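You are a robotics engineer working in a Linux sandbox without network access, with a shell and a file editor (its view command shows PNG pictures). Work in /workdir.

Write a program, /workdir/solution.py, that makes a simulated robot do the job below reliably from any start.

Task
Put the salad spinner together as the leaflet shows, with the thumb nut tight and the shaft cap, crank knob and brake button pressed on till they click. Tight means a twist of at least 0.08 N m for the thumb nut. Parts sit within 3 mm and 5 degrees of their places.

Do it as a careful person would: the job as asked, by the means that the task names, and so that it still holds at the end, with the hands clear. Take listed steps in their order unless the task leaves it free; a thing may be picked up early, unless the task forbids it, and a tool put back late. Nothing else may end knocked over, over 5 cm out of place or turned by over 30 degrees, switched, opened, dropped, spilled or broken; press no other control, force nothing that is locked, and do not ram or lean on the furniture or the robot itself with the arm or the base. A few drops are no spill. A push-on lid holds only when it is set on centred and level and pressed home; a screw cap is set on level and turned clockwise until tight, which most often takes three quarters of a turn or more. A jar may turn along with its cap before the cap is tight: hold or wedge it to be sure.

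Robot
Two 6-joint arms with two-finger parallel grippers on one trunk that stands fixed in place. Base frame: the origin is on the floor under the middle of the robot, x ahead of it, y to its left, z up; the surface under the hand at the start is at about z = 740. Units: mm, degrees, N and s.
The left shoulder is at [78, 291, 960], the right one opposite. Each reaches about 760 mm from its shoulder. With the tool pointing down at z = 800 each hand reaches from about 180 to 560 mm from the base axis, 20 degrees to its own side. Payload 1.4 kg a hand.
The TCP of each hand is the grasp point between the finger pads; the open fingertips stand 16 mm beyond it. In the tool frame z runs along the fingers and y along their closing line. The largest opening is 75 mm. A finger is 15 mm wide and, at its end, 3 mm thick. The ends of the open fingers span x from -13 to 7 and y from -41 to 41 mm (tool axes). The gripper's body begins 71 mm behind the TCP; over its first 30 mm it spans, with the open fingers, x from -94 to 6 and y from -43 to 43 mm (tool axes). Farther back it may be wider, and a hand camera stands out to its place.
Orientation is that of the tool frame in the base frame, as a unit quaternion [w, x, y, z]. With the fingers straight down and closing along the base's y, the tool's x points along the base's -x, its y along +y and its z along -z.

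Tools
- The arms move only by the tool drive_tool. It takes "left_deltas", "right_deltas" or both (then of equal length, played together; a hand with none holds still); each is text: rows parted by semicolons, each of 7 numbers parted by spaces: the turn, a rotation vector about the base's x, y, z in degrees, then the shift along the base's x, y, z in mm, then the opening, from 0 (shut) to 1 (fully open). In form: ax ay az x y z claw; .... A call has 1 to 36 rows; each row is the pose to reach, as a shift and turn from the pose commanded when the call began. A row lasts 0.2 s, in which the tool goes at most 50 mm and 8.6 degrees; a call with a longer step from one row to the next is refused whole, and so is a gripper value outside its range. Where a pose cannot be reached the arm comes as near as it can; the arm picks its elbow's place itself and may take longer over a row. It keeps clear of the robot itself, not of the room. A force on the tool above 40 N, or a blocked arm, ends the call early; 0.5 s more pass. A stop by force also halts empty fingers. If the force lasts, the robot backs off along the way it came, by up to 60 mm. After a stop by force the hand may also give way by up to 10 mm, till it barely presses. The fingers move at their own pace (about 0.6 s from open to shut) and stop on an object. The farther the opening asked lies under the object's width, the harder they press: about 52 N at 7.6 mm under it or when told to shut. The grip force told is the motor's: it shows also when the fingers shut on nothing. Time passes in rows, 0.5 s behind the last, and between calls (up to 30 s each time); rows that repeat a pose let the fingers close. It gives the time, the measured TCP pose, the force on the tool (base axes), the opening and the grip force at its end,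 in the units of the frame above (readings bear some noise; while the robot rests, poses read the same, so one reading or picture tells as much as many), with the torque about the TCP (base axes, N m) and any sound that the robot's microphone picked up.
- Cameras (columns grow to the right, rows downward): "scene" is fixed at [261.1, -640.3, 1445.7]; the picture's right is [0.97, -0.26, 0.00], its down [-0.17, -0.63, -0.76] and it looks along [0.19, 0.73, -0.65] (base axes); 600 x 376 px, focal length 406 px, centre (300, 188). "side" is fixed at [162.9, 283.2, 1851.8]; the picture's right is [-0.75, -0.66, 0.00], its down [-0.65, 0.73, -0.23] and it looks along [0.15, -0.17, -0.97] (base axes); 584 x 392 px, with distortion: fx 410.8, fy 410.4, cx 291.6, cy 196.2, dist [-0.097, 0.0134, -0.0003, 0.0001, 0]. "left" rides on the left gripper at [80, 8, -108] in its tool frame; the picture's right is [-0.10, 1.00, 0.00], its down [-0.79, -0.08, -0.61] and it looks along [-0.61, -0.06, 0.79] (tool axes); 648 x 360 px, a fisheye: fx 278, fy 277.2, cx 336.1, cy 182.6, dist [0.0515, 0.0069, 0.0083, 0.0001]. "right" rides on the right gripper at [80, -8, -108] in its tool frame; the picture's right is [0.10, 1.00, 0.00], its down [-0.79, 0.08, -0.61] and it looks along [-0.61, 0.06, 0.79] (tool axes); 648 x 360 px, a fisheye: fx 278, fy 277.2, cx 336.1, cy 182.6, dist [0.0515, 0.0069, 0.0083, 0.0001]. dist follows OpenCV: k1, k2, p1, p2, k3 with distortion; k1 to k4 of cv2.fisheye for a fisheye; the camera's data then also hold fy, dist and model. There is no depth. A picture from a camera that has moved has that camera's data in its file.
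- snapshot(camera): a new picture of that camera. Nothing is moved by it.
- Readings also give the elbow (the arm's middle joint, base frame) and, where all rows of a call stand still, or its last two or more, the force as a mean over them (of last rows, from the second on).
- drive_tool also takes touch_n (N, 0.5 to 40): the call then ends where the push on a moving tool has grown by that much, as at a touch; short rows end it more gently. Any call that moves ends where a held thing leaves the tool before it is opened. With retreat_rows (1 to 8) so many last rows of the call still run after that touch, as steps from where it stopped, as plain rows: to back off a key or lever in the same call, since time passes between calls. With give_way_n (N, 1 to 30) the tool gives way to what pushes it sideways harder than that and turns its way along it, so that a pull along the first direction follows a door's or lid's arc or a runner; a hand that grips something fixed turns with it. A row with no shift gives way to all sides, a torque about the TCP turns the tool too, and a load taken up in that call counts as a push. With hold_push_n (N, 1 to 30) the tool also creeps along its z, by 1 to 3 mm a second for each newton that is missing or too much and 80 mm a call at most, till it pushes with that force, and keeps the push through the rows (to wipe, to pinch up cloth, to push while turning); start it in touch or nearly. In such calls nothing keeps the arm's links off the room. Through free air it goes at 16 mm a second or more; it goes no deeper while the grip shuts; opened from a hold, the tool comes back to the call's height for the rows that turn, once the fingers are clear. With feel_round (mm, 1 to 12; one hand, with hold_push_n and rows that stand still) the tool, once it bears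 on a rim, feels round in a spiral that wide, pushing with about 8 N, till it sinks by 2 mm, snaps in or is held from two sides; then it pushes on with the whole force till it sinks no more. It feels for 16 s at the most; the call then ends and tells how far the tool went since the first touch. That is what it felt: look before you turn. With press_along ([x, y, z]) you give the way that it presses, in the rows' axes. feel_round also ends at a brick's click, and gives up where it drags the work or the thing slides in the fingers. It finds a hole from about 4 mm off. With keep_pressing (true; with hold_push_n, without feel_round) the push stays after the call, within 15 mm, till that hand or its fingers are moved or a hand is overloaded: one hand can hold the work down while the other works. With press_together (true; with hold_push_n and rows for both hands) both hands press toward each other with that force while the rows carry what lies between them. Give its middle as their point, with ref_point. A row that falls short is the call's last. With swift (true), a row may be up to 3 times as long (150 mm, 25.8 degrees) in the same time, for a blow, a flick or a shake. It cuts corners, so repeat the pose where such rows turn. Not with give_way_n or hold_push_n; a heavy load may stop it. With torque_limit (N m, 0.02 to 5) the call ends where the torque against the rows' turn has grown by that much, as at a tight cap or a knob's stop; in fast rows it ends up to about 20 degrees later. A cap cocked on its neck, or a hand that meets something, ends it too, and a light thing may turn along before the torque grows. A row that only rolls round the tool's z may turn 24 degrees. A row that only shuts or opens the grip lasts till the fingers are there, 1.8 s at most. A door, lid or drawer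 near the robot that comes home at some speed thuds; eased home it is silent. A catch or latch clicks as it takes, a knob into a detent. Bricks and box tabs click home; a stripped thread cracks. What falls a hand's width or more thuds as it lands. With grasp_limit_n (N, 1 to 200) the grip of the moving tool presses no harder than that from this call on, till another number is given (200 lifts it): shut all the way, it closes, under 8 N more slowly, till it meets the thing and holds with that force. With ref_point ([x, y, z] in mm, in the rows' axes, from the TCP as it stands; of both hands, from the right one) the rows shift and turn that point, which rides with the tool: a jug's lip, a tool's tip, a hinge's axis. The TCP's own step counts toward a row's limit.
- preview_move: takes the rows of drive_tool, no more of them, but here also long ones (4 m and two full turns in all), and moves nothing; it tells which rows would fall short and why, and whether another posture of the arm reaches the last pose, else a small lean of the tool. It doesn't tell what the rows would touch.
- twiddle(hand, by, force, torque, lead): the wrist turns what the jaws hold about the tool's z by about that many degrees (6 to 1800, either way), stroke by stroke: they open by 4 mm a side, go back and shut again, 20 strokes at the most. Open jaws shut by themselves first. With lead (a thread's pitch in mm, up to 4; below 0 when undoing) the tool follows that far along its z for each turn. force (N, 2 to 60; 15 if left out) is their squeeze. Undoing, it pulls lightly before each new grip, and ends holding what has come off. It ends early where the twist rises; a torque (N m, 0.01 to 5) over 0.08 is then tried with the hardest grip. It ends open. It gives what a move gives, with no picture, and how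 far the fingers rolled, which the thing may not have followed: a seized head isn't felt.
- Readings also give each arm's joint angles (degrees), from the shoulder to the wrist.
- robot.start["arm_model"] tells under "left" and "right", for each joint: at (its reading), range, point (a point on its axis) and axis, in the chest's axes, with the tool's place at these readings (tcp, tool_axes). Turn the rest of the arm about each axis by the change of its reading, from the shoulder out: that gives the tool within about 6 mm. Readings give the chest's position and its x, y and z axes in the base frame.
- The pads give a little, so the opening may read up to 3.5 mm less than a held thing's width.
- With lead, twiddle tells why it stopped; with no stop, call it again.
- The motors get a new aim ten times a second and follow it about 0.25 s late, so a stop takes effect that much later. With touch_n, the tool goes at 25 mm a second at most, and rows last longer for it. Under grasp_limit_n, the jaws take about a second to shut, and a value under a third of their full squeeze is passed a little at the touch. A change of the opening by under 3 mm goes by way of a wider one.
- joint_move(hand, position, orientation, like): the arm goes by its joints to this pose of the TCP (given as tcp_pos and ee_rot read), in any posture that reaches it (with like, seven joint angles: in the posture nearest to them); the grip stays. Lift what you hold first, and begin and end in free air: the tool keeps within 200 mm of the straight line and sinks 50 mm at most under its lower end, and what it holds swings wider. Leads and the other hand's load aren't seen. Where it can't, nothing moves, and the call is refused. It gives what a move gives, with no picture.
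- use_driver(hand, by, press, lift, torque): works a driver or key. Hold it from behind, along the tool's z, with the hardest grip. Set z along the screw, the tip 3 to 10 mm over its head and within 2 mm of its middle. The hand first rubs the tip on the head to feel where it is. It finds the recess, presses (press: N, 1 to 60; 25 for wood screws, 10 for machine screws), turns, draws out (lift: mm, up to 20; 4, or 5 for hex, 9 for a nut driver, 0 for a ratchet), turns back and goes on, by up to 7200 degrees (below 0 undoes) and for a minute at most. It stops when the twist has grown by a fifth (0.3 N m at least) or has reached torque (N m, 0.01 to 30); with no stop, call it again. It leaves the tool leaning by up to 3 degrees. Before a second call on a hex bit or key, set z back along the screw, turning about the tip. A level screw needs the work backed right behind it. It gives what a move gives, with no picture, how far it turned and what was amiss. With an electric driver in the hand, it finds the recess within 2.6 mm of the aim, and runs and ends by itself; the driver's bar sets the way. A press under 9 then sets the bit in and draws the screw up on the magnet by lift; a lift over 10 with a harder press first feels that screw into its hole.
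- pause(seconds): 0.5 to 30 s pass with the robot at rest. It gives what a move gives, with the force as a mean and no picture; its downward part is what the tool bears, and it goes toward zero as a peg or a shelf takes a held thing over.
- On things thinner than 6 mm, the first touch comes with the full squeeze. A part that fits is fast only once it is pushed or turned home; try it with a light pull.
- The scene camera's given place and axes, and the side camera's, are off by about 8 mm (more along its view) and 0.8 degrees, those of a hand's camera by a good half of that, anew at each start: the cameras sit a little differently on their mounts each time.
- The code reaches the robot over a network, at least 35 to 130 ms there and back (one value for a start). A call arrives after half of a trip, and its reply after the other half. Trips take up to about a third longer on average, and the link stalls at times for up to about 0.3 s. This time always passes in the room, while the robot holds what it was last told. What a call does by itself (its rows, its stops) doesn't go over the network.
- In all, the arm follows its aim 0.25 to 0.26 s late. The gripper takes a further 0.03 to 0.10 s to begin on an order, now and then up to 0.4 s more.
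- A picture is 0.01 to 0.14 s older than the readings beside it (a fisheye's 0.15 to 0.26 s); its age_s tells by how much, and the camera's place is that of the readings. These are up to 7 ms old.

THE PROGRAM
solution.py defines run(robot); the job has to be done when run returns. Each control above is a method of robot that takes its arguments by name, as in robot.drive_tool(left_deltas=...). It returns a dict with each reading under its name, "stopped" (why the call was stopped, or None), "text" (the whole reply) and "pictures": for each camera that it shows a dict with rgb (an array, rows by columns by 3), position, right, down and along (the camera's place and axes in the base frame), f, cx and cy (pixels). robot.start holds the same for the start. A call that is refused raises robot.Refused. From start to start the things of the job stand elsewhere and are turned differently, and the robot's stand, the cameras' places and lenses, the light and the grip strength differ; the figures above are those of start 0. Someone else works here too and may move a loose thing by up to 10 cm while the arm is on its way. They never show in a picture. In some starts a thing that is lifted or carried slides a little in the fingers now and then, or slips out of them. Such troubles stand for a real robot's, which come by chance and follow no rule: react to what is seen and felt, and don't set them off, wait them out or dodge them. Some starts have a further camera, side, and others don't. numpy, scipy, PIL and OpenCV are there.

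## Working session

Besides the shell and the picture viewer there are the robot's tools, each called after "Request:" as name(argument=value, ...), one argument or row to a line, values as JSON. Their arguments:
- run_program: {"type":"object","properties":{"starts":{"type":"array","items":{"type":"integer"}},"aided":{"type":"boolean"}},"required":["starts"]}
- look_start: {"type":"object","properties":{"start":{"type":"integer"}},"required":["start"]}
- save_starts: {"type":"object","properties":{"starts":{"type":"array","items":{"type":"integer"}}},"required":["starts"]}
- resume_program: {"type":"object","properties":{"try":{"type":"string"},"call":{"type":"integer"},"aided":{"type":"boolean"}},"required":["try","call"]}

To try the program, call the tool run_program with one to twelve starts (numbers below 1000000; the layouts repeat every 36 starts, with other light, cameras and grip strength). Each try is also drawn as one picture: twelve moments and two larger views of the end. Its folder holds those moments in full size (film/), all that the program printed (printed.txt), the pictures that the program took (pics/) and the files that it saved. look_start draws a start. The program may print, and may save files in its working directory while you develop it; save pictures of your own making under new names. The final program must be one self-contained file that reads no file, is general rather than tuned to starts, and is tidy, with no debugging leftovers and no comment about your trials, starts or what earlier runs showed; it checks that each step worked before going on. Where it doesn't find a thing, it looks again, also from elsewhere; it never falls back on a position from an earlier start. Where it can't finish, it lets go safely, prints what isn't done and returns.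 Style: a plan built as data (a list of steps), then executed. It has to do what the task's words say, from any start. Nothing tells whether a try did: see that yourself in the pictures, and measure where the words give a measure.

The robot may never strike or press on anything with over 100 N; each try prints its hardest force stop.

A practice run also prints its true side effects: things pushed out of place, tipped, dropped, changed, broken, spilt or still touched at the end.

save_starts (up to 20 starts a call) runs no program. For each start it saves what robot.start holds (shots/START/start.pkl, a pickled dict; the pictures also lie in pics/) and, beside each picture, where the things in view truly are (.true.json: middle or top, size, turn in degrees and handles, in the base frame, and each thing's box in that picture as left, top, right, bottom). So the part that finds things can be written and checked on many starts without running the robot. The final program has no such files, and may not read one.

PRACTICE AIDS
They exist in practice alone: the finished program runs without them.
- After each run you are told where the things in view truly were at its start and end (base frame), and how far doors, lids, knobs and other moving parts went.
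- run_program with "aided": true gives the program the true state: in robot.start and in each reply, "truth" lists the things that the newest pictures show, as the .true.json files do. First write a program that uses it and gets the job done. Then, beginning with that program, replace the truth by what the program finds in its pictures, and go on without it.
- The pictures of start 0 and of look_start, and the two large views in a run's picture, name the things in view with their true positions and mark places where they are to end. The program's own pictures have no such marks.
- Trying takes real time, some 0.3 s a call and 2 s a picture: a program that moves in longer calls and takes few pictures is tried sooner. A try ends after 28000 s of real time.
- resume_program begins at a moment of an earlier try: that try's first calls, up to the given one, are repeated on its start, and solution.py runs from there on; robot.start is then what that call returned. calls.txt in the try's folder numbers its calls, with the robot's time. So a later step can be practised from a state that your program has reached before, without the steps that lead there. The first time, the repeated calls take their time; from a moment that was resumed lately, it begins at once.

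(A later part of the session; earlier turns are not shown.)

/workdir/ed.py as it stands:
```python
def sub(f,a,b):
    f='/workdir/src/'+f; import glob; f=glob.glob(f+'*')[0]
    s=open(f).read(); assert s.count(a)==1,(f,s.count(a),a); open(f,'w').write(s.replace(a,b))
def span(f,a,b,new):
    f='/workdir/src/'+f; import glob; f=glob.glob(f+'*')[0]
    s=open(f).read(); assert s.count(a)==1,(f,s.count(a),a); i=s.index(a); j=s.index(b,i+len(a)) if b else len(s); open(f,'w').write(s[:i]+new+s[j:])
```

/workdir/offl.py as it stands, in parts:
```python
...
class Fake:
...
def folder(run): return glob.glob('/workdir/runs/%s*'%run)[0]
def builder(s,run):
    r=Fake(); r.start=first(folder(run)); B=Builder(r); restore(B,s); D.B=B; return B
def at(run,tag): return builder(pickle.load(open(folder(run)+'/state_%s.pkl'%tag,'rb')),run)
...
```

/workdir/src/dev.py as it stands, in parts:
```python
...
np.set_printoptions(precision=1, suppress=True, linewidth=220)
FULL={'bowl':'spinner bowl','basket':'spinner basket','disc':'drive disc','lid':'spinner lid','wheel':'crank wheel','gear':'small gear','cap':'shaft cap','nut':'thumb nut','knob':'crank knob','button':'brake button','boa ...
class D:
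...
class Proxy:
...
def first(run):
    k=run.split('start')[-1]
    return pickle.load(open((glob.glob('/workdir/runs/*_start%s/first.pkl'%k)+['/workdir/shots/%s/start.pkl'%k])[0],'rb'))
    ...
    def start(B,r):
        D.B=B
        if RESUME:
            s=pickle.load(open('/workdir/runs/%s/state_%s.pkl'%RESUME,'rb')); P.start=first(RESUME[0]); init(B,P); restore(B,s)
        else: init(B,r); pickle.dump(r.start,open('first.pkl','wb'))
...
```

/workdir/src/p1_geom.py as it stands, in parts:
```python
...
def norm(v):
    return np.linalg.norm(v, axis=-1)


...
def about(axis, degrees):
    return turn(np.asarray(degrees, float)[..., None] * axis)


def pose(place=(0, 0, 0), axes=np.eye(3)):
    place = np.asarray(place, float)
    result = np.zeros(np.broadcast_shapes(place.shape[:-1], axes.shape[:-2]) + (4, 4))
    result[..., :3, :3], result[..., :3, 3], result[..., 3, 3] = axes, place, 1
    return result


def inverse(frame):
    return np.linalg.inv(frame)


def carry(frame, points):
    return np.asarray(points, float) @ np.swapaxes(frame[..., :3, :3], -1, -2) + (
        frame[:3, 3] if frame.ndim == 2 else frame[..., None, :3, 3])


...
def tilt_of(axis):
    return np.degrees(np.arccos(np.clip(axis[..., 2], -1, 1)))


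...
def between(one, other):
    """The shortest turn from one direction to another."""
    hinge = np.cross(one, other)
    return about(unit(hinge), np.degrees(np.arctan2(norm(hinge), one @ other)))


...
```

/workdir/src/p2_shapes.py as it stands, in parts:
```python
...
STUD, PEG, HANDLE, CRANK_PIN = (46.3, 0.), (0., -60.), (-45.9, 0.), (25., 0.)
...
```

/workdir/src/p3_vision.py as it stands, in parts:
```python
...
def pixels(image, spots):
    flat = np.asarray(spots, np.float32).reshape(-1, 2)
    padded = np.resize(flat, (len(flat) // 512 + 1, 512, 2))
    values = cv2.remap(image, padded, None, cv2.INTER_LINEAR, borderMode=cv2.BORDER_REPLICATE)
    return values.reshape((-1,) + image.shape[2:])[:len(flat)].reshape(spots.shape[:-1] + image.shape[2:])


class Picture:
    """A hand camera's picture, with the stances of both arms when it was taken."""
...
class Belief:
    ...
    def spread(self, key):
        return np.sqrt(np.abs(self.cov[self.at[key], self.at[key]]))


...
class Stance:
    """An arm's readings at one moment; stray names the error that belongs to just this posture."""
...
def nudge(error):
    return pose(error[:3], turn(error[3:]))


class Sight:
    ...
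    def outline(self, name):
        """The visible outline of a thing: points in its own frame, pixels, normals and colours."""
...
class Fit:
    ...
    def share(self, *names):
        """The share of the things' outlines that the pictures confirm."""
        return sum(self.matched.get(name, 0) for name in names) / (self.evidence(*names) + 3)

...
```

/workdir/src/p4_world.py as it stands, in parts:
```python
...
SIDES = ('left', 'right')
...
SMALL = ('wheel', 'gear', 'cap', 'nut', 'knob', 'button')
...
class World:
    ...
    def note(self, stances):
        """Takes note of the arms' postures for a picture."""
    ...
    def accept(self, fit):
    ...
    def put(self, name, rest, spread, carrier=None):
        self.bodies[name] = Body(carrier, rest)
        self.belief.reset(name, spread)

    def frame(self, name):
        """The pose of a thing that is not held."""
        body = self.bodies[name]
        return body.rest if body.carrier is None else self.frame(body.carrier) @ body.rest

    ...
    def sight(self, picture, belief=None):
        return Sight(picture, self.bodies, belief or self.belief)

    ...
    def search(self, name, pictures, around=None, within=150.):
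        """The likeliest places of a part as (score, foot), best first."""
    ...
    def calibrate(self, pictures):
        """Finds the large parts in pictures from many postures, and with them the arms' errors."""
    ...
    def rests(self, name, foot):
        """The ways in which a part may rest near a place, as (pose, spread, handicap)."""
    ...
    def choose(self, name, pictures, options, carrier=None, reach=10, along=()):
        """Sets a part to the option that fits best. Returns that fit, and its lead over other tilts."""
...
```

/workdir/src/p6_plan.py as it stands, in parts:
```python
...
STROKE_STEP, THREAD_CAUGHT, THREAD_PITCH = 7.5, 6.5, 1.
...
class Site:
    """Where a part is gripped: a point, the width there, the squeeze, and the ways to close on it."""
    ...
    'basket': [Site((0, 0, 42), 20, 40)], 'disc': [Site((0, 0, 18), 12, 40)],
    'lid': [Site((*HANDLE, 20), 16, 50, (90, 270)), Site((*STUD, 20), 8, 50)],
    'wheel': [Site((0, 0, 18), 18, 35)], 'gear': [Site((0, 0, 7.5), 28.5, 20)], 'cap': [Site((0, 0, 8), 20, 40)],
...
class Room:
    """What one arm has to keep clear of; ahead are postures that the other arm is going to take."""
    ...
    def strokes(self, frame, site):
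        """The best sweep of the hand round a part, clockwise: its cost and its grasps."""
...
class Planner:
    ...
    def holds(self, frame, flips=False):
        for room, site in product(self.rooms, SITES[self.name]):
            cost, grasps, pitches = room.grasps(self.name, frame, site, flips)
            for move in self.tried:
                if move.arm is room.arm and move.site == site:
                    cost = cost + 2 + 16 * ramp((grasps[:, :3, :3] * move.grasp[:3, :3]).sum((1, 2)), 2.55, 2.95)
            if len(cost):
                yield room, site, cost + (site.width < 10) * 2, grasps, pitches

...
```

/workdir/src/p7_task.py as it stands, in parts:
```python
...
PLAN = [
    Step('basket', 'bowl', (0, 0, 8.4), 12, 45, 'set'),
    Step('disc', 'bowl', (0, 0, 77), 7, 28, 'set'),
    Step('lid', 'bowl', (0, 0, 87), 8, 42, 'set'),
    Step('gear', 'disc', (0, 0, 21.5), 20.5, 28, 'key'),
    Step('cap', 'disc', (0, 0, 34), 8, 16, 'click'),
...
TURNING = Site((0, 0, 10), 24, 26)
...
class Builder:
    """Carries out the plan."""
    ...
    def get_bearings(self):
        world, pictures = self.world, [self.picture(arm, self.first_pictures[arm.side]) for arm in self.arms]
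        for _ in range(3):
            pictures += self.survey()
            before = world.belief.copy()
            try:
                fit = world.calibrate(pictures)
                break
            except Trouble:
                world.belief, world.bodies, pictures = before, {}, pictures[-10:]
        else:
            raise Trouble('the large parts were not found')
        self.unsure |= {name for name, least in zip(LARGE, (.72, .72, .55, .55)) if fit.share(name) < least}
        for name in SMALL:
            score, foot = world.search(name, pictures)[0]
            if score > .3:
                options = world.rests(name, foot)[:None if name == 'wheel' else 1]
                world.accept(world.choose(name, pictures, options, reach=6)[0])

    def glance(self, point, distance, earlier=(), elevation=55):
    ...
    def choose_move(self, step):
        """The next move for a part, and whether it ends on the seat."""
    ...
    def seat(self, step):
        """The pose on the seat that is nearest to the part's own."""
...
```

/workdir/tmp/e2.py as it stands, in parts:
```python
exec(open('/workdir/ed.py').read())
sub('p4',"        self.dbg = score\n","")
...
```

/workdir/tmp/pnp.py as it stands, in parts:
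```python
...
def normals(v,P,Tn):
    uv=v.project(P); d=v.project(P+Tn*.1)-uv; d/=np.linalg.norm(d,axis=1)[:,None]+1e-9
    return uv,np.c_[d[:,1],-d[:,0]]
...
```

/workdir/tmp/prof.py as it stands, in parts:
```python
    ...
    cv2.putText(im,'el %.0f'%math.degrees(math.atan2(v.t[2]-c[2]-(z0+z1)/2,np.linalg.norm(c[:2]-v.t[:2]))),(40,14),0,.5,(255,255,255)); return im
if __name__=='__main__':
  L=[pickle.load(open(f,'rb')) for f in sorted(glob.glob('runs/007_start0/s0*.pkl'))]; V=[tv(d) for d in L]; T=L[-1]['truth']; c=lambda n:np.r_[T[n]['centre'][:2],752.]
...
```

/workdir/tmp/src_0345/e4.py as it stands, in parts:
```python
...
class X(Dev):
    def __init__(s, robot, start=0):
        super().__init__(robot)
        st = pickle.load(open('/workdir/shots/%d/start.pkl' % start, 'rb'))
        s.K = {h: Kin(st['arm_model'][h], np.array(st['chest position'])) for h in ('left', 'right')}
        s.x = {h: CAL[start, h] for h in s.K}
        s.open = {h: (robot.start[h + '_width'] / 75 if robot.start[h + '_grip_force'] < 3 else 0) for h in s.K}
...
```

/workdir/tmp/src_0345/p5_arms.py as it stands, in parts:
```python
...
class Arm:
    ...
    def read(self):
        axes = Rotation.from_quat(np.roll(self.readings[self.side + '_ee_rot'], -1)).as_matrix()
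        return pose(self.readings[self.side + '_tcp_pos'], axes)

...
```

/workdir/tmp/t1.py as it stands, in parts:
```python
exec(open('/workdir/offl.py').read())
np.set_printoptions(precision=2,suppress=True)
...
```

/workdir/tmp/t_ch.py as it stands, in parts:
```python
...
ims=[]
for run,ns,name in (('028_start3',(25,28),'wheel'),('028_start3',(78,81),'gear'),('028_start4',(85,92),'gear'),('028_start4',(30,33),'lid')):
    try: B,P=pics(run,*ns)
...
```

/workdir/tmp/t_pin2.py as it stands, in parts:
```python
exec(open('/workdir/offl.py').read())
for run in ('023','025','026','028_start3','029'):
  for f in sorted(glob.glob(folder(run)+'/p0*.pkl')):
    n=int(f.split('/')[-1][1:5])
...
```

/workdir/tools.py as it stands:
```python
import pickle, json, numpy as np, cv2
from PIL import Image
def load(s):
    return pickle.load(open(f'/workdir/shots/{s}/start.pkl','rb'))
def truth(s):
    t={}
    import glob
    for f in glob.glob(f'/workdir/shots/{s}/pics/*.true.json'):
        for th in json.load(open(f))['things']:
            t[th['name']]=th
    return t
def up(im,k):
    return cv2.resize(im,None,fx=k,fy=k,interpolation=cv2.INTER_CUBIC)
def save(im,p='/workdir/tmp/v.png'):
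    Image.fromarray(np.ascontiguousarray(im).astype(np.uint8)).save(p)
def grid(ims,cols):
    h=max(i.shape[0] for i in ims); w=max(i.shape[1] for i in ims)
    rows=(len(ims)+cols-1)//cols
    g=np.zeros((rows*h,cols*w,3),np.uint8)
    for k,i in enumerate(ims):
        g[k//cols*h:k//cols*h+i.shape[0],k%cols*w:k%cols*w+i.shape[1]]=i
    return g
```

```bash
cd /workdir && cat > tmp/t2.py <<'E'
exec(open('/workdir/offl.py').read())
np.set_printoptions(precision=2,suppress=True)
def bearings(run):
    r=Fake(); r.start=first(folder(run)); B=Builder(r); W=B.world; D.B=B; P=[]
    for f in sorted(glob.glob(folder(run)+'/p00[012]*.pkl'))[:12]:
        d=pickle.load(open(f,'rb')); s=d['state']; side=d['side']
        st=W.note({h:Stance(h,B.arms[SIDES.index(h)].chain,v[0],v[1]) for h,v in s['stances'].items()})
        P.append(Picture(d['pic'],side,st,B.arms[SIDES.index(side)].mount,W.gains[side]))
    D.truth=s['truth']
    return B,W,P
for run in ('030','029'):
  B,W,P=bearings(run)
  f=W.calibrate(P)
  def pr(t): print(t,*[(W.belief[s,'zero'][1:4],W.belief[s,'base']) for s in SIDES],W.belief.spread(('left','zero'))[2])
  pr('cal')
  for name in SMALL:
    score,foot=W.search(name,P)[0]
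    fit=W.choose(name,P,W.rests(name,foot)[:None if name=='wheel' else 1],reach=6)[0]; W.accept(fit); pr(name+' %.2f'%fit.share(name))
  W=at(run,'lid' if run=='030' else 'knob').world; pr('late')
E
python3 tmp/t2.py
```

```text
cal (array([-0.03, -1.08, -0.2 ]), array([-9.34,  1.32,  1.43])) (array([ 0.73, -0.1 ,  2.22]), array([2.09, 1.46, 8.22])) 0.7785150415230314
wheel 0.68 (array([-0.23, -1.71,  0.45]), array([-8.65,  1.49, -2.36])) (array([ 0.64, -0.27,  2.64]), array([2.25, 2.05, 6.53])) 0.5954481181974786
gear 0.71 (array([-0.3 , -2.54,  1.18]), array([-7.94,  2.04, -6.14])) (array([ 0.64, -0.67,  3.04]), array([2.35, 1.99, 4.73])) 0.5289958267674689
cap 0.85 (array([-0.3 , -3.83,  2.42]), array([ -6.83,   2.57, -12.52])) (array([ 0.78, -0.79,  3.2 ]), array([2.49, 2.37, 4.11])) 0.41771345266053833
nut 0.42 (array([-0.29, -4.55,  3.1 ]), array([ -6.28,   2.64, -15.84])) (array([ 0.87, -0.73,  3.03]), array([1.96, 2.19, 5.13])) 0.3893174526296955
knob 0.78 (array([-0.3 , -4.8 ,  3.31]), array([ -5.96,   2.5 , -16.9 ])) (array([ 0.81, -0.61,  2.95]), array([2.27, 1.93, 5.04])) 0.3757039374534528
button 0.60 (array([-0.25, -4.9 ,  3.38]), array([ -6.24,   2.57, -16.56])) (array([ 0.88, -0.71,  3.04]), array([2.26, 2.72, 5.56])) 0.3361606088810844
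late (array([-0.37, -4.12,  2.25]), array([ -7.37,   3.24, -11.39])) (array([ 0.69, -0.3 ,  2.8 ]), array([3.22, 2.69, 6.36])) 0.18044516098210606
cal (array([-0.09, -1.12, -3.39]), array([-14.71,  -0.11,   0.97])) (array([-0.1 , -0.19,  1.31]), array([ 9.05, -1.18,  1.17])) 0.7727000889064998
wheel 0.70 (array([ 0.09, -1.94, -2.65]), array([-14.35,  -0.51,  -1.59])) (array([-0.13, -0.01,  1.24]), array([ 9.61, -0.94,  1.66])) 0.7165313958297734
gear 0.41 (array([ 0.13, -1.54, -3.  ]), array([-14.17,  -0.42,   0.06])) (array([-0.14,  0.04,  1.23]), array([ 9.81, -1.01,  2.3 ])) 0.6703337793333822
cap 0.44 (array([ 0.13, -1.74, -2.81]), array([-14.1 ,  -0.57,  -0.78])) (array([-0.14, -0.05,  1.29]), array([ 9.62, -0.9 ,  1.85])) 0.6619190727384163
nut 0.82 (array([ 0.05, -1.68, -2.86]), array([-14.23,  -0.87,  -0.74])) (array([-0.08, -0.15,  1.33]), array([ 9.28, -1.4 ,  1.48])) 0.6311532101656528
knob 0.79 (array([ 0.05, -1.68, -2.87]), array([-14.22,  -0.82,  -0.65])) (array([-0.07, -0.19,  1.37]), array([ 9.23, -1.44,  1.25])) 0.6269132775771638
button 0.81 (array([ 0.05,  0.15, -4.74]), array([-13.1 ,  -0.11,   7.88])) (array([ 0.06, -0.11,  1.32]), array([ 9.48, -1.71,  1.63])) 0.5228556235547112
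late (array([ 0.29, -1.26, -3.85]), array([-14.1 ,  -1.26,   3.52])) (array([-1.  ,  0.34,  1.03]), array([11.59, -1.48,  1.08])) 0.1185420611240652
```

```bash
cd /workdir && cat > tmp/t3.py <<'E'
exec(open('/workdir/offl.py').read())
np.set_printoptions(precision=2,suppress=True)
def profile(p,spots,normals):
    steps=np.arange(-5,5.01,.25); return steps,pixels(p.rgb,spots[:,None]+steps[:,None]*normals[:,None])
for run,tag in (('023','gear'),('028_start28',None),('028_start3',None),('028_start4',None),('029','knob'),('030','lid')):
  fs=sorted(glob.glob(folder(run)+'/p0*.pkl'))
  for side in SIDES:
    res={g:[] for g in (1,1.5,2.2,3)}; wid=[]
    for f in [f for f in fs if side in f][6:30]:
        d=pickle.load(open(f,'rb')); s=d['state']
        if any(b[0]==side for b in s['bodies'].values()) or not s['bodies']: continue
        B=builder(s,run); W=B.world
        p=Picture(d['pic'],side,dict(W.stances),B.arms[SIDES.index(side)].mount,W.gains[side]); S=W.sight(p)
        for way in (1,-1):
            _,sp,nm,c=S.outline((side,way))
            if len(sp)<10: continue
            st,rgb=profile(p,sp,nm); lum=rgb.mean(-1); ok=(lum[:,-6:].mean(1)>2*lum[:,:6].mean(1))&(lum[:,-6:].std(1)<4)
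            if ok.sum()<8: continue
            for g in res:
                steep=norm(np.gradient(rgb[ok]**g,axis=1)); steep=np.maximum(steep-.5*steep.max(1,keepdims=True),0)
                res[g].append(np.median((steep*st).sum(1)/steep.sum(1)))
            steep=norm(np.gradient(rgb[ok],axis=1)); wid.append(np.median((steep>.5*steep.max(1,keepdims=True)).sum(1)*.25))
    print(run,side,len(wid),'fwhm %.2f'%np.median(wid),{g:round(float(np.median(v)),2) for g,v in res.items()})
E
python3 tmp/t3.py 2>&1 | grep -v -i warn
```

```text
023 left 28 fwhm 2.25 {1: -0.07, 1.5: 0.16, 2.2: 0.38, 3: 0.57}
023 right 29 fwhm 2.25 {1: -0.01, 1.5: 0.21, 2.2: 0.41, 3: 0.63}
028_start28 left 6 fwhm 2.25 {1: -0.41, 1.5: -0.2, 2.2: 0.03, 3: 0.21}
028_start28 right 6 fwhm 2.75 {1: -0.22, 1.5: 0.01, 2.2: 0.26, 3: 0.46}
028_start3 left 24 fwhm 2.75 {1: -0.22, 1.5: 0.02, 2.2: 0.29, 3: 0.53}
028_start3 right 12 fwhm 2.75 {1: -0.22, 1.5: -0.0, 2.2: 0.24, 3: 0.46}
028_start4 left 4 fwhm 2.50 {1: -0.17, 1.5: 0.06, 2.2: 0.31, 3: 0.51}
028_start4 right 18 fwhm 2.25 {1: -0.12, 1.5: 0.08, 2.2: 0.31, 3: 0.49}
029 left 39 fwhm 3.00 {1: -0.2, 1.5: 0.05, 2.2: 0.33, 3: 0.58}
029 right 28 fwhm 3.00 {1: -0.29, 1.5: -0.01, 2.2: 0.26, 3: 0.48}
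030 left 39 fwhm 2.50 {1: -0.18, 1.5: 0.06, 2.2: 0.33, 3: 0.54}
030 right 46 fwhm 2.25 {1: -0.17, 1.5: 0.06, 2.2: 0.32, 3: 0.52}
```

```bash
cd /workdir && ls tmp/*.py; cat tmp/t_plan.py | head -70; sed -n 140,202p src/p2_shapes.py
```

```text
tmp/a1.py
tmp/a2.py
tmp/a3.py
tmp/a4.py
tmp/a5.py
tmp/a6.py
tmp/c1.py
tmp/c2.py
tmp/calfit.py
tmp/col.py
tmp/col2.py
tmp/e1.py
tmp/e2.py
tmp/ed1.py
tmp/ed2.py
tmp/ed3.py
tmp/ed4.py
tmp/ed5.py
tmp/err.py
tmp/err2.py
tmp/err3.py
tmp/fing.py
tmp/fing2.py
tmp/fing3.py
tmp/fric.py
tmp/lay.py
tmp/odd.py
tmp/off.py
tmp/ov.py
tmp/pb.py
tmp/pb2.py
tmp/pnp.py
tmp/probe.py
tmp/prof.py
tmp/prof2.py
tmp/reach.py
tmp/show.py
tmp/small.py
tmp/small2.py
tmp/sv.py
tmp/t1.py
tmp/t2.py
tmp/t3.py
tmp/t_b.py
tmp/t_c.py
tmp/t_cal.py
tmp/t_ch.py
tmp/t_dim.py
tmp/t_g.py
tmp/t_kin.py
tmp/t_l.py
tmp/t_m.py
tmp/t_p.py
tmp/t_peg.py
tmp/t_pin.py
tmp/t_pin2.py
tmp/t_pin3.py
tmp/t_r.py
tmp/t_s.py
tmp/t_s2.py
tmp/t_trunk.py
tmp/t_view.py
STUD, PEG, HANDLE, CRANK_PIN = (46.3, 0.), (0., -60.), (-45.9, 0.), (25., 0.)
BOARD_FRONT, BOARD_BACK, BOARD_SIDE, TABLE_FRONT = -164.4, 150., 429.3, -204.2

SHAPES = {
    'board': Shape(
        [block('', (BOARD_FRONT, 165), (-BOARD_SIDE, BOARD_SIDE), (-12, 0), 500.),
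         block('', (BOARD_BACK, 165), (-BOARD_SIDE, BOARD_SIDE), (0, 26), 500.)],
        [straight_mark('light', (BOARD_FRONT, BOARD_SIDE, 0), (BOARD_FRONT, -BOARD_SIDE, 0), 70),
         straight_mark('any', (TABLE_FRONT, BOARD_SIDE, -12), (TABLE_FRONT, -BOARD_SIDE, -12), 50),
         straight_mark('light', (BOARD_FRONT, -BOARD_SIDE, 0), (BOARD_BACK, -BOARD_SIDE, 0), 20),
         straight_mark('light', (BOARD_BACK, BOARD_SIDE, 0), (BOARD_FRONT, BOARD_SIDE, 0), 20)]),
    'bowl': Shape(
        [drum('', 76, 0, 95, top=89, opaque=False), drum('white', 15.8, 7.2, 8.4)],
        [round_mark('tinted', 60.3, .6, 60, inside=-1), round_mark('any', 88.7, 95.4, 72)]),
    'basket': Shape([drum('tinted', 63.6, 0, 70, top=77.2), drum('tinted', 78.2, 70, 75.6, top=79.4)]),
    'disc': Shape([drum('yellow', 78.9, 7, 9.8), drum('', 70, 0, 7), drum('yellow', 6, 10, 21.5),
                   drum('metal', 4.3, 21.5, 32), drum('metal', 3, 32, 42)]),
    'lid': Shape(
        [drum('plain', 93.5, 3, 11.1), handle(), drum('metal', 4, 11.2, 32, at=STUD),
         drum('metal', 2.6, 32, 42.5, at=STUD), drum('metal', 6, 11.2, 18.5, at=PEG)],
        [round_mark('white', 93.5, 11.1, 96), round_mark('any', 6.6, 11.2, 12)], period=360),
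    'gear': Shape([drum('red', 9.6, 0, 12)] + teeth(10, 9.6, 14.6, 2.1, 0, 12),
                  [round_mark('crease', radius, height, int(2 * radius), facing=facing)
                   for radius in (4.4, 9.6) for height, facing in ((0, -Z), (12, Z))], period=36),
    'wheel': Shape([drum('red', 29.6, 0, 11), drum('red', 9, 11, 21), drum('metal', 3, 11, 24, at=CRANK_PIN)]
                   + teeth(26, 29.6, 34.5, 2.1, .5, 10.5),
                   [round_mark('crease', radius, height, int(8 + radius))
                    for radius, height in ((29.7, 11), (8.4, 21), (4.2, 21))], period=360 / 26),
    'cap': Shape([drum('green', 9.75, .3, 16)], creased=True),
    'nut': Shape([drum('black', 11.75, 0, 16)], creased=True),
    'knob': Shape([drum('pale', 8.9, .4, 30), drum('pale', 8.9, 30, 32, top=7.8)], [round_mark('crease', 7.8, 32, 20)]),
    'button': Shape([drum('orange', 12.75, 0, 12.1), drum('orange', 12.75, 12.1, 14, top=5)], creased=True),
}
TOOTHLESS = {'gear': Shape([drum('red', 13, .5, 11.5)]), 'wheel': Shape([drum('red', 33, 1, 10), drum('red', 9, 10, 21)])}


def finger(side):
    outline = [(6.27, 0, 15), (-5.4, 0, 15), (6.27, 2.72, 15), (-5.4, 2.72, 15),
               (6.27, 0, -11), (-27.6, 0, -11), (6.27, 7.3, -11), (-20, 7.3, -11)]
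    root = outline[4:] + [(6.27, 0, -71), (-79, 0, -71), (6.27, 24, -52), (6.27, 24, -71), (-60, 20, -71)]
    return Shape([prism('black', np.multiply(outline, (1, side, 1)), 2.5),
                  prism('', np.multiply(root, (1, side, 1)), 50.)])


FINGERS = {1: finger(1), -1: finger(-1)}
PALM = Shape([block('', (-94, 7), (-45, 45), (-105, -68), 25.), block('', (-25, 8), (-62, 62), (-82, -64), 25.),
              block('', (-76, -12), (-32, 32), (-190, -105), 45.), block('', (-12, 70), (-8, 8), (-124, -108), 25.),
              block('', (68, 104), (-22, 22), (-134, -98), 20.)])

# The room that each thing takes up. The table and the leaflet behind it go with the board.
BULK = {
    'board': SHAPES['board'].solids + [
        block('', (TABLE_FRONT, 900), (-900, 900), (-50, -12), 5e3),
        prism('', [(x, y, z) for y in (-330, 330) for x, z in ((190, -12), (400, -12), (260, 270), (400, 270))], 5e3)],
    'bowl': [Tube((76, 90), (0, 96), 4), rod(76, 0, 8)],
    'basket': [Tube((63, 80), (0, 76), 5), rod(63, 0, 4), rod(10, 0, 62)],
    'disc': [rod(79, 0, 10), rod(6, 10, 22), rod(4.6, 22, 42)],
    'lid': [rod(94, 0, 11), block('', (-54, -38), (-33, 33), (11, 35), 20.), rod(4, 11, 43, STUD), rod(6, 11, 19, PEG)],
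    'wheel': [rod(34.5, 0, 11), rod(9, 11, 21), rod(3, 11, 24, CRANK_PIN)],
    **{name: [rod(SHAPES[name].radius, 0, SHAPES[name].height)] for name in ('gear', 'cap', 'nut', 'knob', 'button')}}
SKIN = {name: np.concatenate([piece.skin() for piece in pieces]) for name, pieces in BULK.items()}

cat: tmp/t_plan.py: No such file or directory
```

```bash
cd /workdir && cat tmp/t_p.py; nproc; ls shots | wc -l; ls shots/32 shots/32/pics
```

```text
exec(open('tmp/off.py').read())
ims=[]
for run in sorted(glob.glob('runs/020_*')):
    R=calibrated(run); W=R.W; name='wheel'
    P=[R.pic(d) for d in [d for d in R.D if d['tag']==name][:2]]; tr=P[-1].truth[FULL[name]]
    W.belief=W.fit(P,['board',*LARGE,*product(SIDES,FINGERS)]).belief
    sc,foot=W.search(name,P,W.bodies[name].rest[:3,3],120)[0]
    f=W.choose(name,P,W.rests(name,foot)); W.belief=f.belief; T=W.sight(P[0]).frame(name)[0]
    print(run[-2:],[round(float(wrapped(heading(W.find_pin(q,T)[:3,0])-tr['yaw'])),1) for q in (P,P[:1],P[1:])], round(float(wrapped(heading(W.find_pin(P,T)[:3,0])-heading(T[:3,0]),360/26)),1))
2
36
shots/32:
pics
start.pkl

shots/32/pics:
000_left.json
000_left.png
000_left.true.json
000_right.json
000_right.png
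000_right.true.json
000_scene.json
000_scene.png
000_scene.true.json
000_side.json
000_side.png
000_side.true.json
```

```bash
cd /workdir && cat > tmp/e3.py <<'E'
exec(open('/workdir/ed.py').read())
sub('p6',"Site((*STUD, 20), 8, 50)]","Site((*STUD, 20), 8, 50, (90, 270))]")
sub('p6',"cost + (site.width < 10) * 2,","cost + (site.width < 10) * 8,")
sub('p7','''                options = world.rests(name, foot)[:None if name == 'wheel' else 1]
                world.accept(world.choose(name, pictures, options, reach=6)[0])
''','''                fit = world.choose(name, pictures, world.rests(name, foot)[:1], reach=6)[0]
                world.put(name, world.frame(name) @ nudge(fit.belief[name]), [3, 3, .3, .3, .3, 0])
''')
E
python3 tmp/e3.py; cat > dry.py <<'E'
exec(open('/workdir/offl.py').read())
import json
def setup(k):
    r=Fake(); r.start=pickle.load(open('/workdir/shots/%d/start.pkl'%k,'rb')); B=Builder(r); W=B.world; T={}
    for f in glob.glob('/workdir/shots/%d/pics/*.true.json'%k):
        d=json.load(open(f))
        for t in (d if isinstance(d,list) else d['things']): T[t['name']]=t
    for n,full in FULL.items():
        if full not in T: print('missing',n); continue
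        t=T[full]; c=np.array(t['centre'],float)
        if n=='board': W.put(n,pose([c[0]-45+0,c[1],752]),[1]*6); continue
        W.put(n,pose([c[0],c[1],752 if c[0]>T['spinner board']['centre'][0]-45-164 else 740],about(Z,t['yaw'])),[1]*6)
    for s in SIDES: W.belief.mean[W.belief.at[s,'sag']]=0
    return B,W
def dry(k):
    B,W=setup(k); out=['%2d bowl %s'%(k,W.frame('bowl')[:2,3].round())]
    for step in PLAN:
        txt=step.part+':'
        for i in range(4):
            try: m,last=B.choose_move(step)
            except Trouble as t: txt+='FAIL'; break
            T=m.goal@m.grasp
            txt+='%s%s%.0f'%(m.arm.side[0].upper() if last else m.arm.side[0],'s' if m.site.width<10 else '',m.cost)+('/%.0f'%tilt_of(-T[:3,2]) if last else '>')
            if last: break
            W.put(step.part,pose(np.r_[m.goal[:2,3],752],between(m.goal[:3,2],Z)@m.goal[:3,:3]),[1]*6)
        else: txt+='LOOP'
        W.put(step.part,inverse(W.frame(step.host))@m.goal if last else pose(step.seat),[1]*6,step.host)
        if step.part=='lid': txt+='(st%.0f)'%min(norm((carry(W.frame('lid'),[*STUD,0])-a.chain.base)[:2]) for a in B.arms)
        if step.part=='nut':
            c,sw,a=min(((*Room(arm,without=['nut']).strokes(B.seat(step),TURNING),arm) for arm in B.arms),key=lambda o:o[0])
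            txt+='(%s)'%('NONE' if sw is None else '%d/%.0f'%((len(sw)-1)*STROKE_STEP,tilt_of(-sw[0,:3,2])))
        out.append(txt)
    print(' '.join(out),flush=True)
if __name__=='__main__':
    for k in sys.argv[1:]: dry(int(k))
E
python3 -c "
import json;d=json.load(open('shots/32/pics/000_scene.true.json'));print(type(d),str(d)[:600])"; time python3 dry.py 32 6 26 21 28
```

```text
<class 'dict'> {'time_s': 0.0, 'things': [{'name': 'spinner basket', 'centre': [657.0, 267.0, 790.0], 'size': [159.0, 159.0, 76.0], 'yaw': -90.0, 'tilt': 0, 'foot_top_z': [752.0, 828.0], 'box': [240, 246, 320, 327]}, {'name': 'drive disc', 'centre': [471.0, 437.0, 773.0], 'size': [158.0, 158.0, 42.0], 'yaw': 177.0, 'tilt': 0, 'foot_top_z': [752.0, 794.0], 'box': [363, 262, 440, 329]}, {'name': 'spinner lid', 'centre': [655.0, -208.0, 773.0], 'size': [188.0, 188.0, 43.0], 'yaw': -52.0, 'tilt': 0, 'foot_top_z': [752.0, 795.0], 'box': [124, 159, 197, 211]}, {'name': 'small gear', 'centre': [504.0, 20.0, 758.0],
missing bowlTraceback (most recent call last):
  File "/workdir/dry.py", line 35, in <module>
    for k in sys.argv[1:]: dry(int(k))
                           ~~~^^^^^^^^
  File "/workdir/dry.py", line 16, in dry
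    B,W=setup(k); out=['%2d bowl %s'%(k,W.frame('bowl')[:2,3].round())]
        ~~~~~^^^
  File "/workdir/dry.py", line 12, in setup
    W.put(n,pose([c[0],c[1],752 if c[0]>T['spinner board']['centre'][0]-45-164 else 740],about(Z,t['yaw'])),[1]*6)
                                        ~^^^^^^^^^^^^^^^^^
KeyError: 'spinner board'

real	0m0.412s
user	0m0.535s
sys	0m0.050s
```

```bash
cd /workdir && cat tmp/lay.py | head -30; python3 - <<'E'
import json,glob,pickle
for f in glob.glob('shots/32/pics/*.true.json'):
    d=json.load(open(f)); print(f,list(d),[t['name'] for t in d['things']]); print({k:v for k,v in d.items() if k!='things'})
print(list(pickle.load(open('shots/32/start.pkl','rb'))))
E
```

```text
from tools import *
RAD={'spinner bowl':(89,(90,90,200)),'spinner basket':(79,(0,150,0)),'drive disc':(79,(220,200,0)),'spinner lid':(94,(230,230,230)),'small gear':(15,(255,0,0)),'crank wheel':(35,(200,0,0)),'shaft cap':(10,(0,255,0)),'thumb nut':(12,(0,0,0)),'crank knob':(9,(255,255,255)),'brake button':(13,(255,130,0))}
ims=[];k=.25
for s in range(36):
    T=truth(s); im=np.full((160,320,3),110,np.uint8); f=lambda x,y:(int((700-y)*k),int((780-x)*k))
    b=np.array(T['spinner bowl']['centre'])-[45,0,0] if 'spinner bowl' in T else T.get('spinner board',{'centre':[0,0]})['centre']; cv2.rectangle(im,f(b[0]-164,b[1]-429),f(b[0]+165,b[1]+429),(160,130,90),-1)
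    for y in(300,-300):
        for r in(455,545): cv2.circle(im,f(60,y),int(r*k),(0,255,255) if r<500 else (0,120,160),1)
    for n,(r,c) in RAD.items():
        if n in T: cv2.circle(im,f(*T[n]['centre'][:2]),max(2,int(r*k)),c,-1)
    cv2.putText(im,str(s),(2,12),0,.45,(255,255,255)); ims.append(im)
save(grid(ims,6))
shots/32/pics/000_side.true.json ['time_s', 'things'] ['spinner basket', 'drive disc', 'spinner lid', 'small gear', 'crank wheel', 'shaft cap', 'thumb nut', 'crank knob', 'brake button']
{'time_s': 0.0}
shots/32/pics/000_scene.true.json ['time_s', 'things'] ['spinner basket', 'drive disc', 'spinner lid', 'small gear', 'crank wheel', 'shaft cap', 'thumb nut', 'crank knob', 'brake button']
{'time_s': 0.0}
shots/32/pics/000_right.true.json ['time_s', 'things'] ['spinner basket', 'drive disc', 'spinner lid', 'small gear', 'crank wheel', 'shaft cap', 'thumb nut', 'crank knob', 'brake button']
{'time_s': 0.0}
shots/32/pics/000_left.true.json ['time_s', 'things'] ['spinner basket', 'drive disc', 'spinner lid', 'small gear', 'crank wheel', 'shaft cap', 'thumb nut', 'crank knob', 'brake button']
{'time_s': 0.0}
['stopped', 'text', 'time', 'left_tcp_pos', 'left_ee_rot', 'left_contact_force', 'left_torque', 'left_width', 'left_grip_force', 'left_joint angles', 'left_elbow', 'right_tcp_pos', 'right_ee_rot', 'right_contact_force', 'right_torque', 'right_width', 'right_grip_force', 'right_joint angles', 'right_elbow', 'chest position', 'chest axes', 'pictures', 'arm_model']
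```

```bash
cd /workdir && grep -n "def truth" -A14 tools.py; python3 - <<'E'
from tools import *
for s in range(36):
    T=truth(s); print(s,[T[n]['centre'][:2] for n in ('spinner bowl','spinner board') if n in T],len(T),end=' | ')
E
```

```text
5:def truth(s):
6-    t={}
7-    import glob
8-    for f in glob.glob(f'/workdir/shots/{s}/pics/*.true.json'):
9-        for th in json.load(open(f))['things']:
10-            t[th['name']]=th
11-    return t
12-def up(im,k):
13-    return cv2.resize(im,None,fx=k,fy=k,interpolation=cv2.INTER_CUBIC)
14-def save(im,p='/workdir/tmp/v.png'):
15-    Image.fromarray(np.ascontiguousarray(im).astype(np.uint8)).save(p)
16-def grid(ims,cols):
17-    h=max(i.shape[0] for i in ims); w=max(i.shape[1] for i in ims)
18-    rows=(len(ims)+cols-1)//cols
19-    g=np.zeros((rows*h,cols*w,3),np.uint8)
0 [[492.0, 162.0], [447.0, 162.0]] 11 | 1 [[542.0, 112.0], [497.0, 112.0]] 11 | 2 [[492.0, 12.0], [447.0, 12.0]] 12 | 3 [[492.0, 12.0], [447.0, 12.0]] 12 | 4 [[492.0, 12.0], [447.0, 12.0]] 12 | 5 [[442.0, 162.0], [397.0, 162.0]] 11 | 6 [] 10 | 7 [[492.0, 12.0], [447.0, 12.0]] 12 | 8 [[492.0, 62.0], [447.0, 62.0]] 12 | 9 [[492.0, 12.0], [447.0, 12.0]] 12 | 10 [[542.0, 62.0], [497.0, 62.0]] 11 | 11 [[542.0, 112.0], [497.0, 112.0]] 12 | 12 [[442.0, 112.0], [397.0, 112.0]] 11 | 13 [[442.0, 12.0], [397.0, 12.0]] 11 | 14 [[542.0, 62.0], [497.0, 62.0]] 11 | 15 [] 10 | 16 [[492.0, 112.0], [447.0, 112.0]] 11 | 17 [[542.0, 62.0], [497.0, 62.0]] 11 | 18 [[542.0, 162.0], [497.0, 162.0]] 11 | 19 [[492.0, -38.0], [447.0, -38.0]] 11 | 20 [[542.0, 12.0], [497.0, 12.0]] 11 | 21 [] 9 | 22 [[442.0, 162.0], [397.0, 162.0]] 11 | 23 [[492.0, 12.0], [447.0, 12.0]] 11 | 24 [[492.0, 112.0], [447.0, 112.0]] 11 | 25 [[492.0, 12.0], [447.0, 12.0]] 11 | 26 [] 9 | 27 [[542.0, 62.0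], [497.0, 62.0]] 11 | 28 [[592.0, 12.0], [547.0, 12.0]] 12 | 29 [[492.0, 62.0], [447.0, 62.0]] 11 | 30 [[442.0, -38.0], [397.0, -38.0]] 11 | 31 [[542.0, 12.0], [497.0, 12.0]] 11 | 32 [] 9 | 33 [[492.0, 12.0], [447.0, 12.0]] 11 | 34 [[542.0, 162.0], [497.0, 162.0]] 11 | 35 [[542.0, 112.0], [497.0, 112.0]] 11 | 
```

```bash
cd /workdir && python3 - <<'E'
from tools import *
for s in range(36):
    T=truth(s); b=np.array(T['spinner bowl']['centre'][:2]) if 'spinner bowl' in T else None
    if b is None or s<6: print(s,b,[np.array(T[n]['centre'][:2])-(0 if b is None else b) for n in ('spinner basket','spinner lid','drive disc') if n in T])
E
```

```text
0 [492. 162.] [array([ 15., 205.]), array([ -10., -362.]), array([-165.,  356.])]
1 [542. 112.] [array([ 23., 276.]), array([-132., -450.]), array([-168.,  434.])]
2 [492.  12.] [array([ 15., 205.]), array([  -5., -235.]), array([-65., 412.])]
3 [492.  12.] [array([ 15., 205.]), array([  -5., -235.]), array([-65., 412.])]
4 [492.  12.] [array([ 15., 205.]), array([ -85., -434.]), array([-47., 385.])]
5 [442. 162.] [array([ 15., 205.]), array([   1., -334.]), array([-141.,  429.])]
6 None [array([657., 217.]), array([ 653., -332.]), array([475., 319.])]
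15 None [array([557., 317.]), array([ 554., -216.]), array([488., 523.])]
21 None [array([607., 317.]), array([572., -98.]), array([469., 454.])]
26 None [array([657., 317.]), array([ 637., -123.]), array([519., 454.])]
32 None [array([657., 267.]), array([ 655., -208.]), array([471., 437.])]
```

```bash
cd /workdir && python3 - <<'E'
s=open('dry.py').read()
s=s.replace("    for n,full in FULL.items():\n","    if 'spinner bowl' not in T: T['spinner bowl']=dict(centre=np.array(T['spinner basket']['centre'])-[15,205,0],yaw=0)\n    T['spinner board']=dict(centre=np.array(T['spinner bowl']['centre'])-[45,0,0],yaw=0)\n    for n,full in FULL.items():\n").replace("c[0]-45+0","c[0]-45")
open('dry.py','w').write(s)
E
(time python3 dry.py 32 6 26 21 28 $(seq 0 5) $(seq 7 14)) > tmp/dry1.txt 2>&1 & python3 dry.py $(seq 15 20) 22 23 24 25 27 29 30 31 33 34 35 > tmp/dry2.txt 2>&1; wait; cat tmp/dry1.txt tmp/dry2.txt
```

```text
32 bowl [642.  62.] basket:L3/37 disc:L4/42 lid:r49>r48>r48>r48>LOOP(st672) gear:L6/42 cap:L5/42 wheel:r43>r43>r43>r43>LOOP nut:r42>r42>r42>r42>LOOP(NONE) knob:r41>r41>r41>r41>LOOP button:R8/47
 6 bowl [642.  12.] basket:L4/42 disc:L6/47 lid:Rs20/47(st634) gear:L8/47 cap:L7/47 wheel:R8/42 nut:R5/42(75/47) knob:R3/42 button:L5/37
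26 bowl [642. 112.] basket:L2/37 disc:L3/37 lid:r22>L11/47(st597) gear:L6/37 cap:L6/37 wheel:r10>L6/37 nut:r5>L3/37(105/47) knob:L3/42 button:L4/24
21 bowl [592. 112.] basket:L1/24 disc:L3/31 lid:r16>L8/37(st540) gear:L5/31 cap:L4/31 wheel:L3/31 nut:R4/42(135/37) knob:R7/47 button:L4/16
28 bowl [592.  12.] basket:L2/37 disc:L4/37 lid:R15/47(st600) gear:L6/37 cap:L4/37 wheel:R5/37 nut:R4/37(105/47) knob:R2/31 button:R4/31
 0 bowl [492. 162.] basket:L0/8 disc:L2/8 lid:FAIL(st416) gear:L3/0 cap:L3/16 wheel:L3/8 nut:L1/16(195/0) knob:L2/24 button:L5/24
 1 bowl [542. 112.] basket:L0/16 disc:L2/16 lid:FAIL(st479) gear:L3/16 cap:L4/37 wheel:L3/16 nut:L3/37(195/8) knob:L2/24 button:FAIL
 2 bowl [492.  12.] basket:L0/16 disc:L2/16 lid:R5/31(st512) gear:L4/24 cap:R3/24 wheel:L4/24 nut:L4/42(150/31) knob:R5/31 button:R3/16
 3 bowl [492.  12.] basket:L0/16 disc:L2/16 lid:R5/31(st512) gear:R4/24 cap:L4/16 wheel:L4/31 nut:R2/24(150/31) knob:L1/24 button:R3/16
 4 bowl [492.  12.] basket:L0/16 disc:L2/16 lid:R6/31(st512) gear:R4/24 cap:L3/24 wheel:L3/24 nut:L2/31(150/31) knob:L1/24 button:L3/16
 5 bowl [442. 162.] basket:L0/8 disc:L2/8 lid:L3/31(st418) gear:L6/10 cap:L3/0 wheel:L2/8 nut:L2/24(195/0) knob:L4/42 button:L4/8
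 7 bowl [492.  12.] basket:L0/16 disc:L2/16 lid:R4/24(st473) gear:L4/24 cap:R3/24 wheel:R3/24 nut:L2/24(195/8) knob:R2/16 button:L5/31
 8 bowl [492.  62.] basket:L0/16 disc:L2/16 lid:L6/42(st476) gear:L4/16 cap:L3/16 wheel:L3/16 nut:L1/16(180/16) knob:L1/24 button:L3/16
 9 bowl [492.  12.] basket:L0/16 disc:L2/16 lid:R4/24(st473) gear:L4/24 cap:R3/24 wheel:L2/16 nut:L2/31(195/8) knob:L1/16 button:L4/24
10 bowl [542.  62.] basket:L1/24 disc:L2/24 lid:L9/47(st508) gear:L4/24 cap:R4/37 wheel:L3/16 nut:R2/31(150/24) knob:R2/24 button:L3/16
11 bowl [542. 112.] basket:L0/16 disc:L2/16 lid:R13/47(st550) gear:L4/24 cap:L5/24 wheel:L5/24 nut:L2/31(135/47) knob:L4/47 button:L3/16
12 bowl [442. 112.] basket:L0/8 disc:L2/8 lid:R3/24(st472) gear:L4/8 cap:R4/31 wheel:L4/8 nut:L7/47(195/8) knob:L5/47 button:L4/0
13 bowl [442.  12.] basket:L0/8 disc:L2/8 lid:R2/16(st432) gear:R6/24 cap:R3/16 wheel:R3/16 nut:R2/16(195/8) knob:L1/24 button:L5/31
14 bowl [542.  62.] basket:L1/24 disc:L2/24 lid:R16/47(st564) gear:L4/24 cap:L3/24 wheel:L7/42 nut:L2/31(120/42) knob:L2/24 button:L3/16

real	1m23.238s
user	1m35.578s
sys	0m0.171s
15 bowl [542. 112.] basket:L0/16 disc:L2/16 lid:Rs19/42(st541) gear:L3/24 cap:L3/24 wheel:L5/24 nut:L2/24(135/37) knob:L3/31 button:L3/16
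16 bowl [492. 112.] basket:L0/8 disc:L2/8 lid:L6/47(st474) gear:L4/16 cap:R4/37 wheel:L3/16 nut:L1/16(195/8) knob:L0/16 button:L3/16
17 bowl [542.  62.] basket:L1/24 disc:L2/24 lid:R6/42(st492) gear:L4/24 cap:L4/31 wheel:L2/16 nut:L2/31(165/24) knob:r3>L1/16 button:L4/24
18 bowl [542. 162.] basket:L0/16 disc:L2/16 lid:L4/31(st486) gear:L4/16 cap:L4/16 wheel:L3/16 nut:R4/42(165/16) knob:L1/24 button:L3/16
19 bowl [492. -38.] basket:L1/24 disc:L2/24 lid:R5/24(st480) gear:R3/16 cap:R3/16 wheel:R3/16 nut:R2/16(165/16) knob:R1/16 button:R4/24
20 bowl [542.  12.] basket:L1/24 disc:L3/24 lid:R9/37(st556) gear:R4/31 cap:R4/31 wheel:R4/31 nut:R4/31(135/47) knob:R1/24 button:L4/16
22 bowl [442. 162.] basket:L0/8 disc:L2/8 lid:L3/16(st418) gear:L8/10 cap:R5/37 wheel:L3/8 nut:L1/8(195/0) knob:L2/31 button:R8/42
23 bowl [492.  12.] basket:L0/16 disc:L2/16 lid:R5/31(st512) gear:L4/24 cap:R3/24 wheel:L4/24 nut:R2/24(150/31) knob:R5/31 button:R4/24
24 bowl [492. 112.] basket:L0/8 disc:L2/8 lid:L4/31(st474) gear:L3/8 cap:L3/16 wheel:L4/31 nut:L3/37(195/8) knob:L2/16 button:L4/0
25 bowl [492.  12.] basket:L0/16 disc:L2/16 lid:R5/31(st512) gear:R4/24 cap:R3/24 wheel:R3/16 nut:L2/31(150/31) knob:R1/16 button:L3/16
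27 bowl [542.  62.] basket:L1/24 disc:L2/24 lid:L5/37(st508) gear:L4/24 cap:L3/24 wheel:L3/16 nut:R2/31(150/31) knob:FAIL button:L3/16
29 bowl [492.  62.] basket:L0/16 disc:L2/16 lid:L6/42(st476) gear:L6/0 cap:L2/16 wheel:L3/16 nut:L1/16(180/16) knob:R4/31 button:R5/31
30 bowl [442. -38.] basket:L0/16 disc:L3/16 lid:R2/16(st468) gear:R4/16 cap:L7/42 wheel:R2/8 nut:R1/8(195/8) knob:R4/10 button:R4/0
31 bowl [542.  12.] basket:L1/24 disc:L3/31 lid:R7/37(st515) gear:L5/24 cap:L4/31 wheel:R5/31 nut:R4/31(150/31) knob:L3/37 button:R8/42
33 bowl [492.  12.] basket:L0/16 disc:L2/16 lid:R5/31(st512) gear:R5/37 cap:L3/24 wheel:R3/16 nut:R6/24(150/31) knob:L5/42 button:R3/16
34 bowl [542. 162.] basket:L0/16 disc:L2/16 lid:L8/37(st465) gear:L5/16 cap:L3/24 wheel:L5/31 nut:L3/37(195/8) knob:L2/24 button:L4/24
35 bowl [542. 112.] basket:L0/16 disc:L2/16 lid:L6/42(st494) gear:L4/16 cap:L3/24 wheel:L3/16 nut:L2/24(150/24) knob:r2>L1/16 button:L3/8
```

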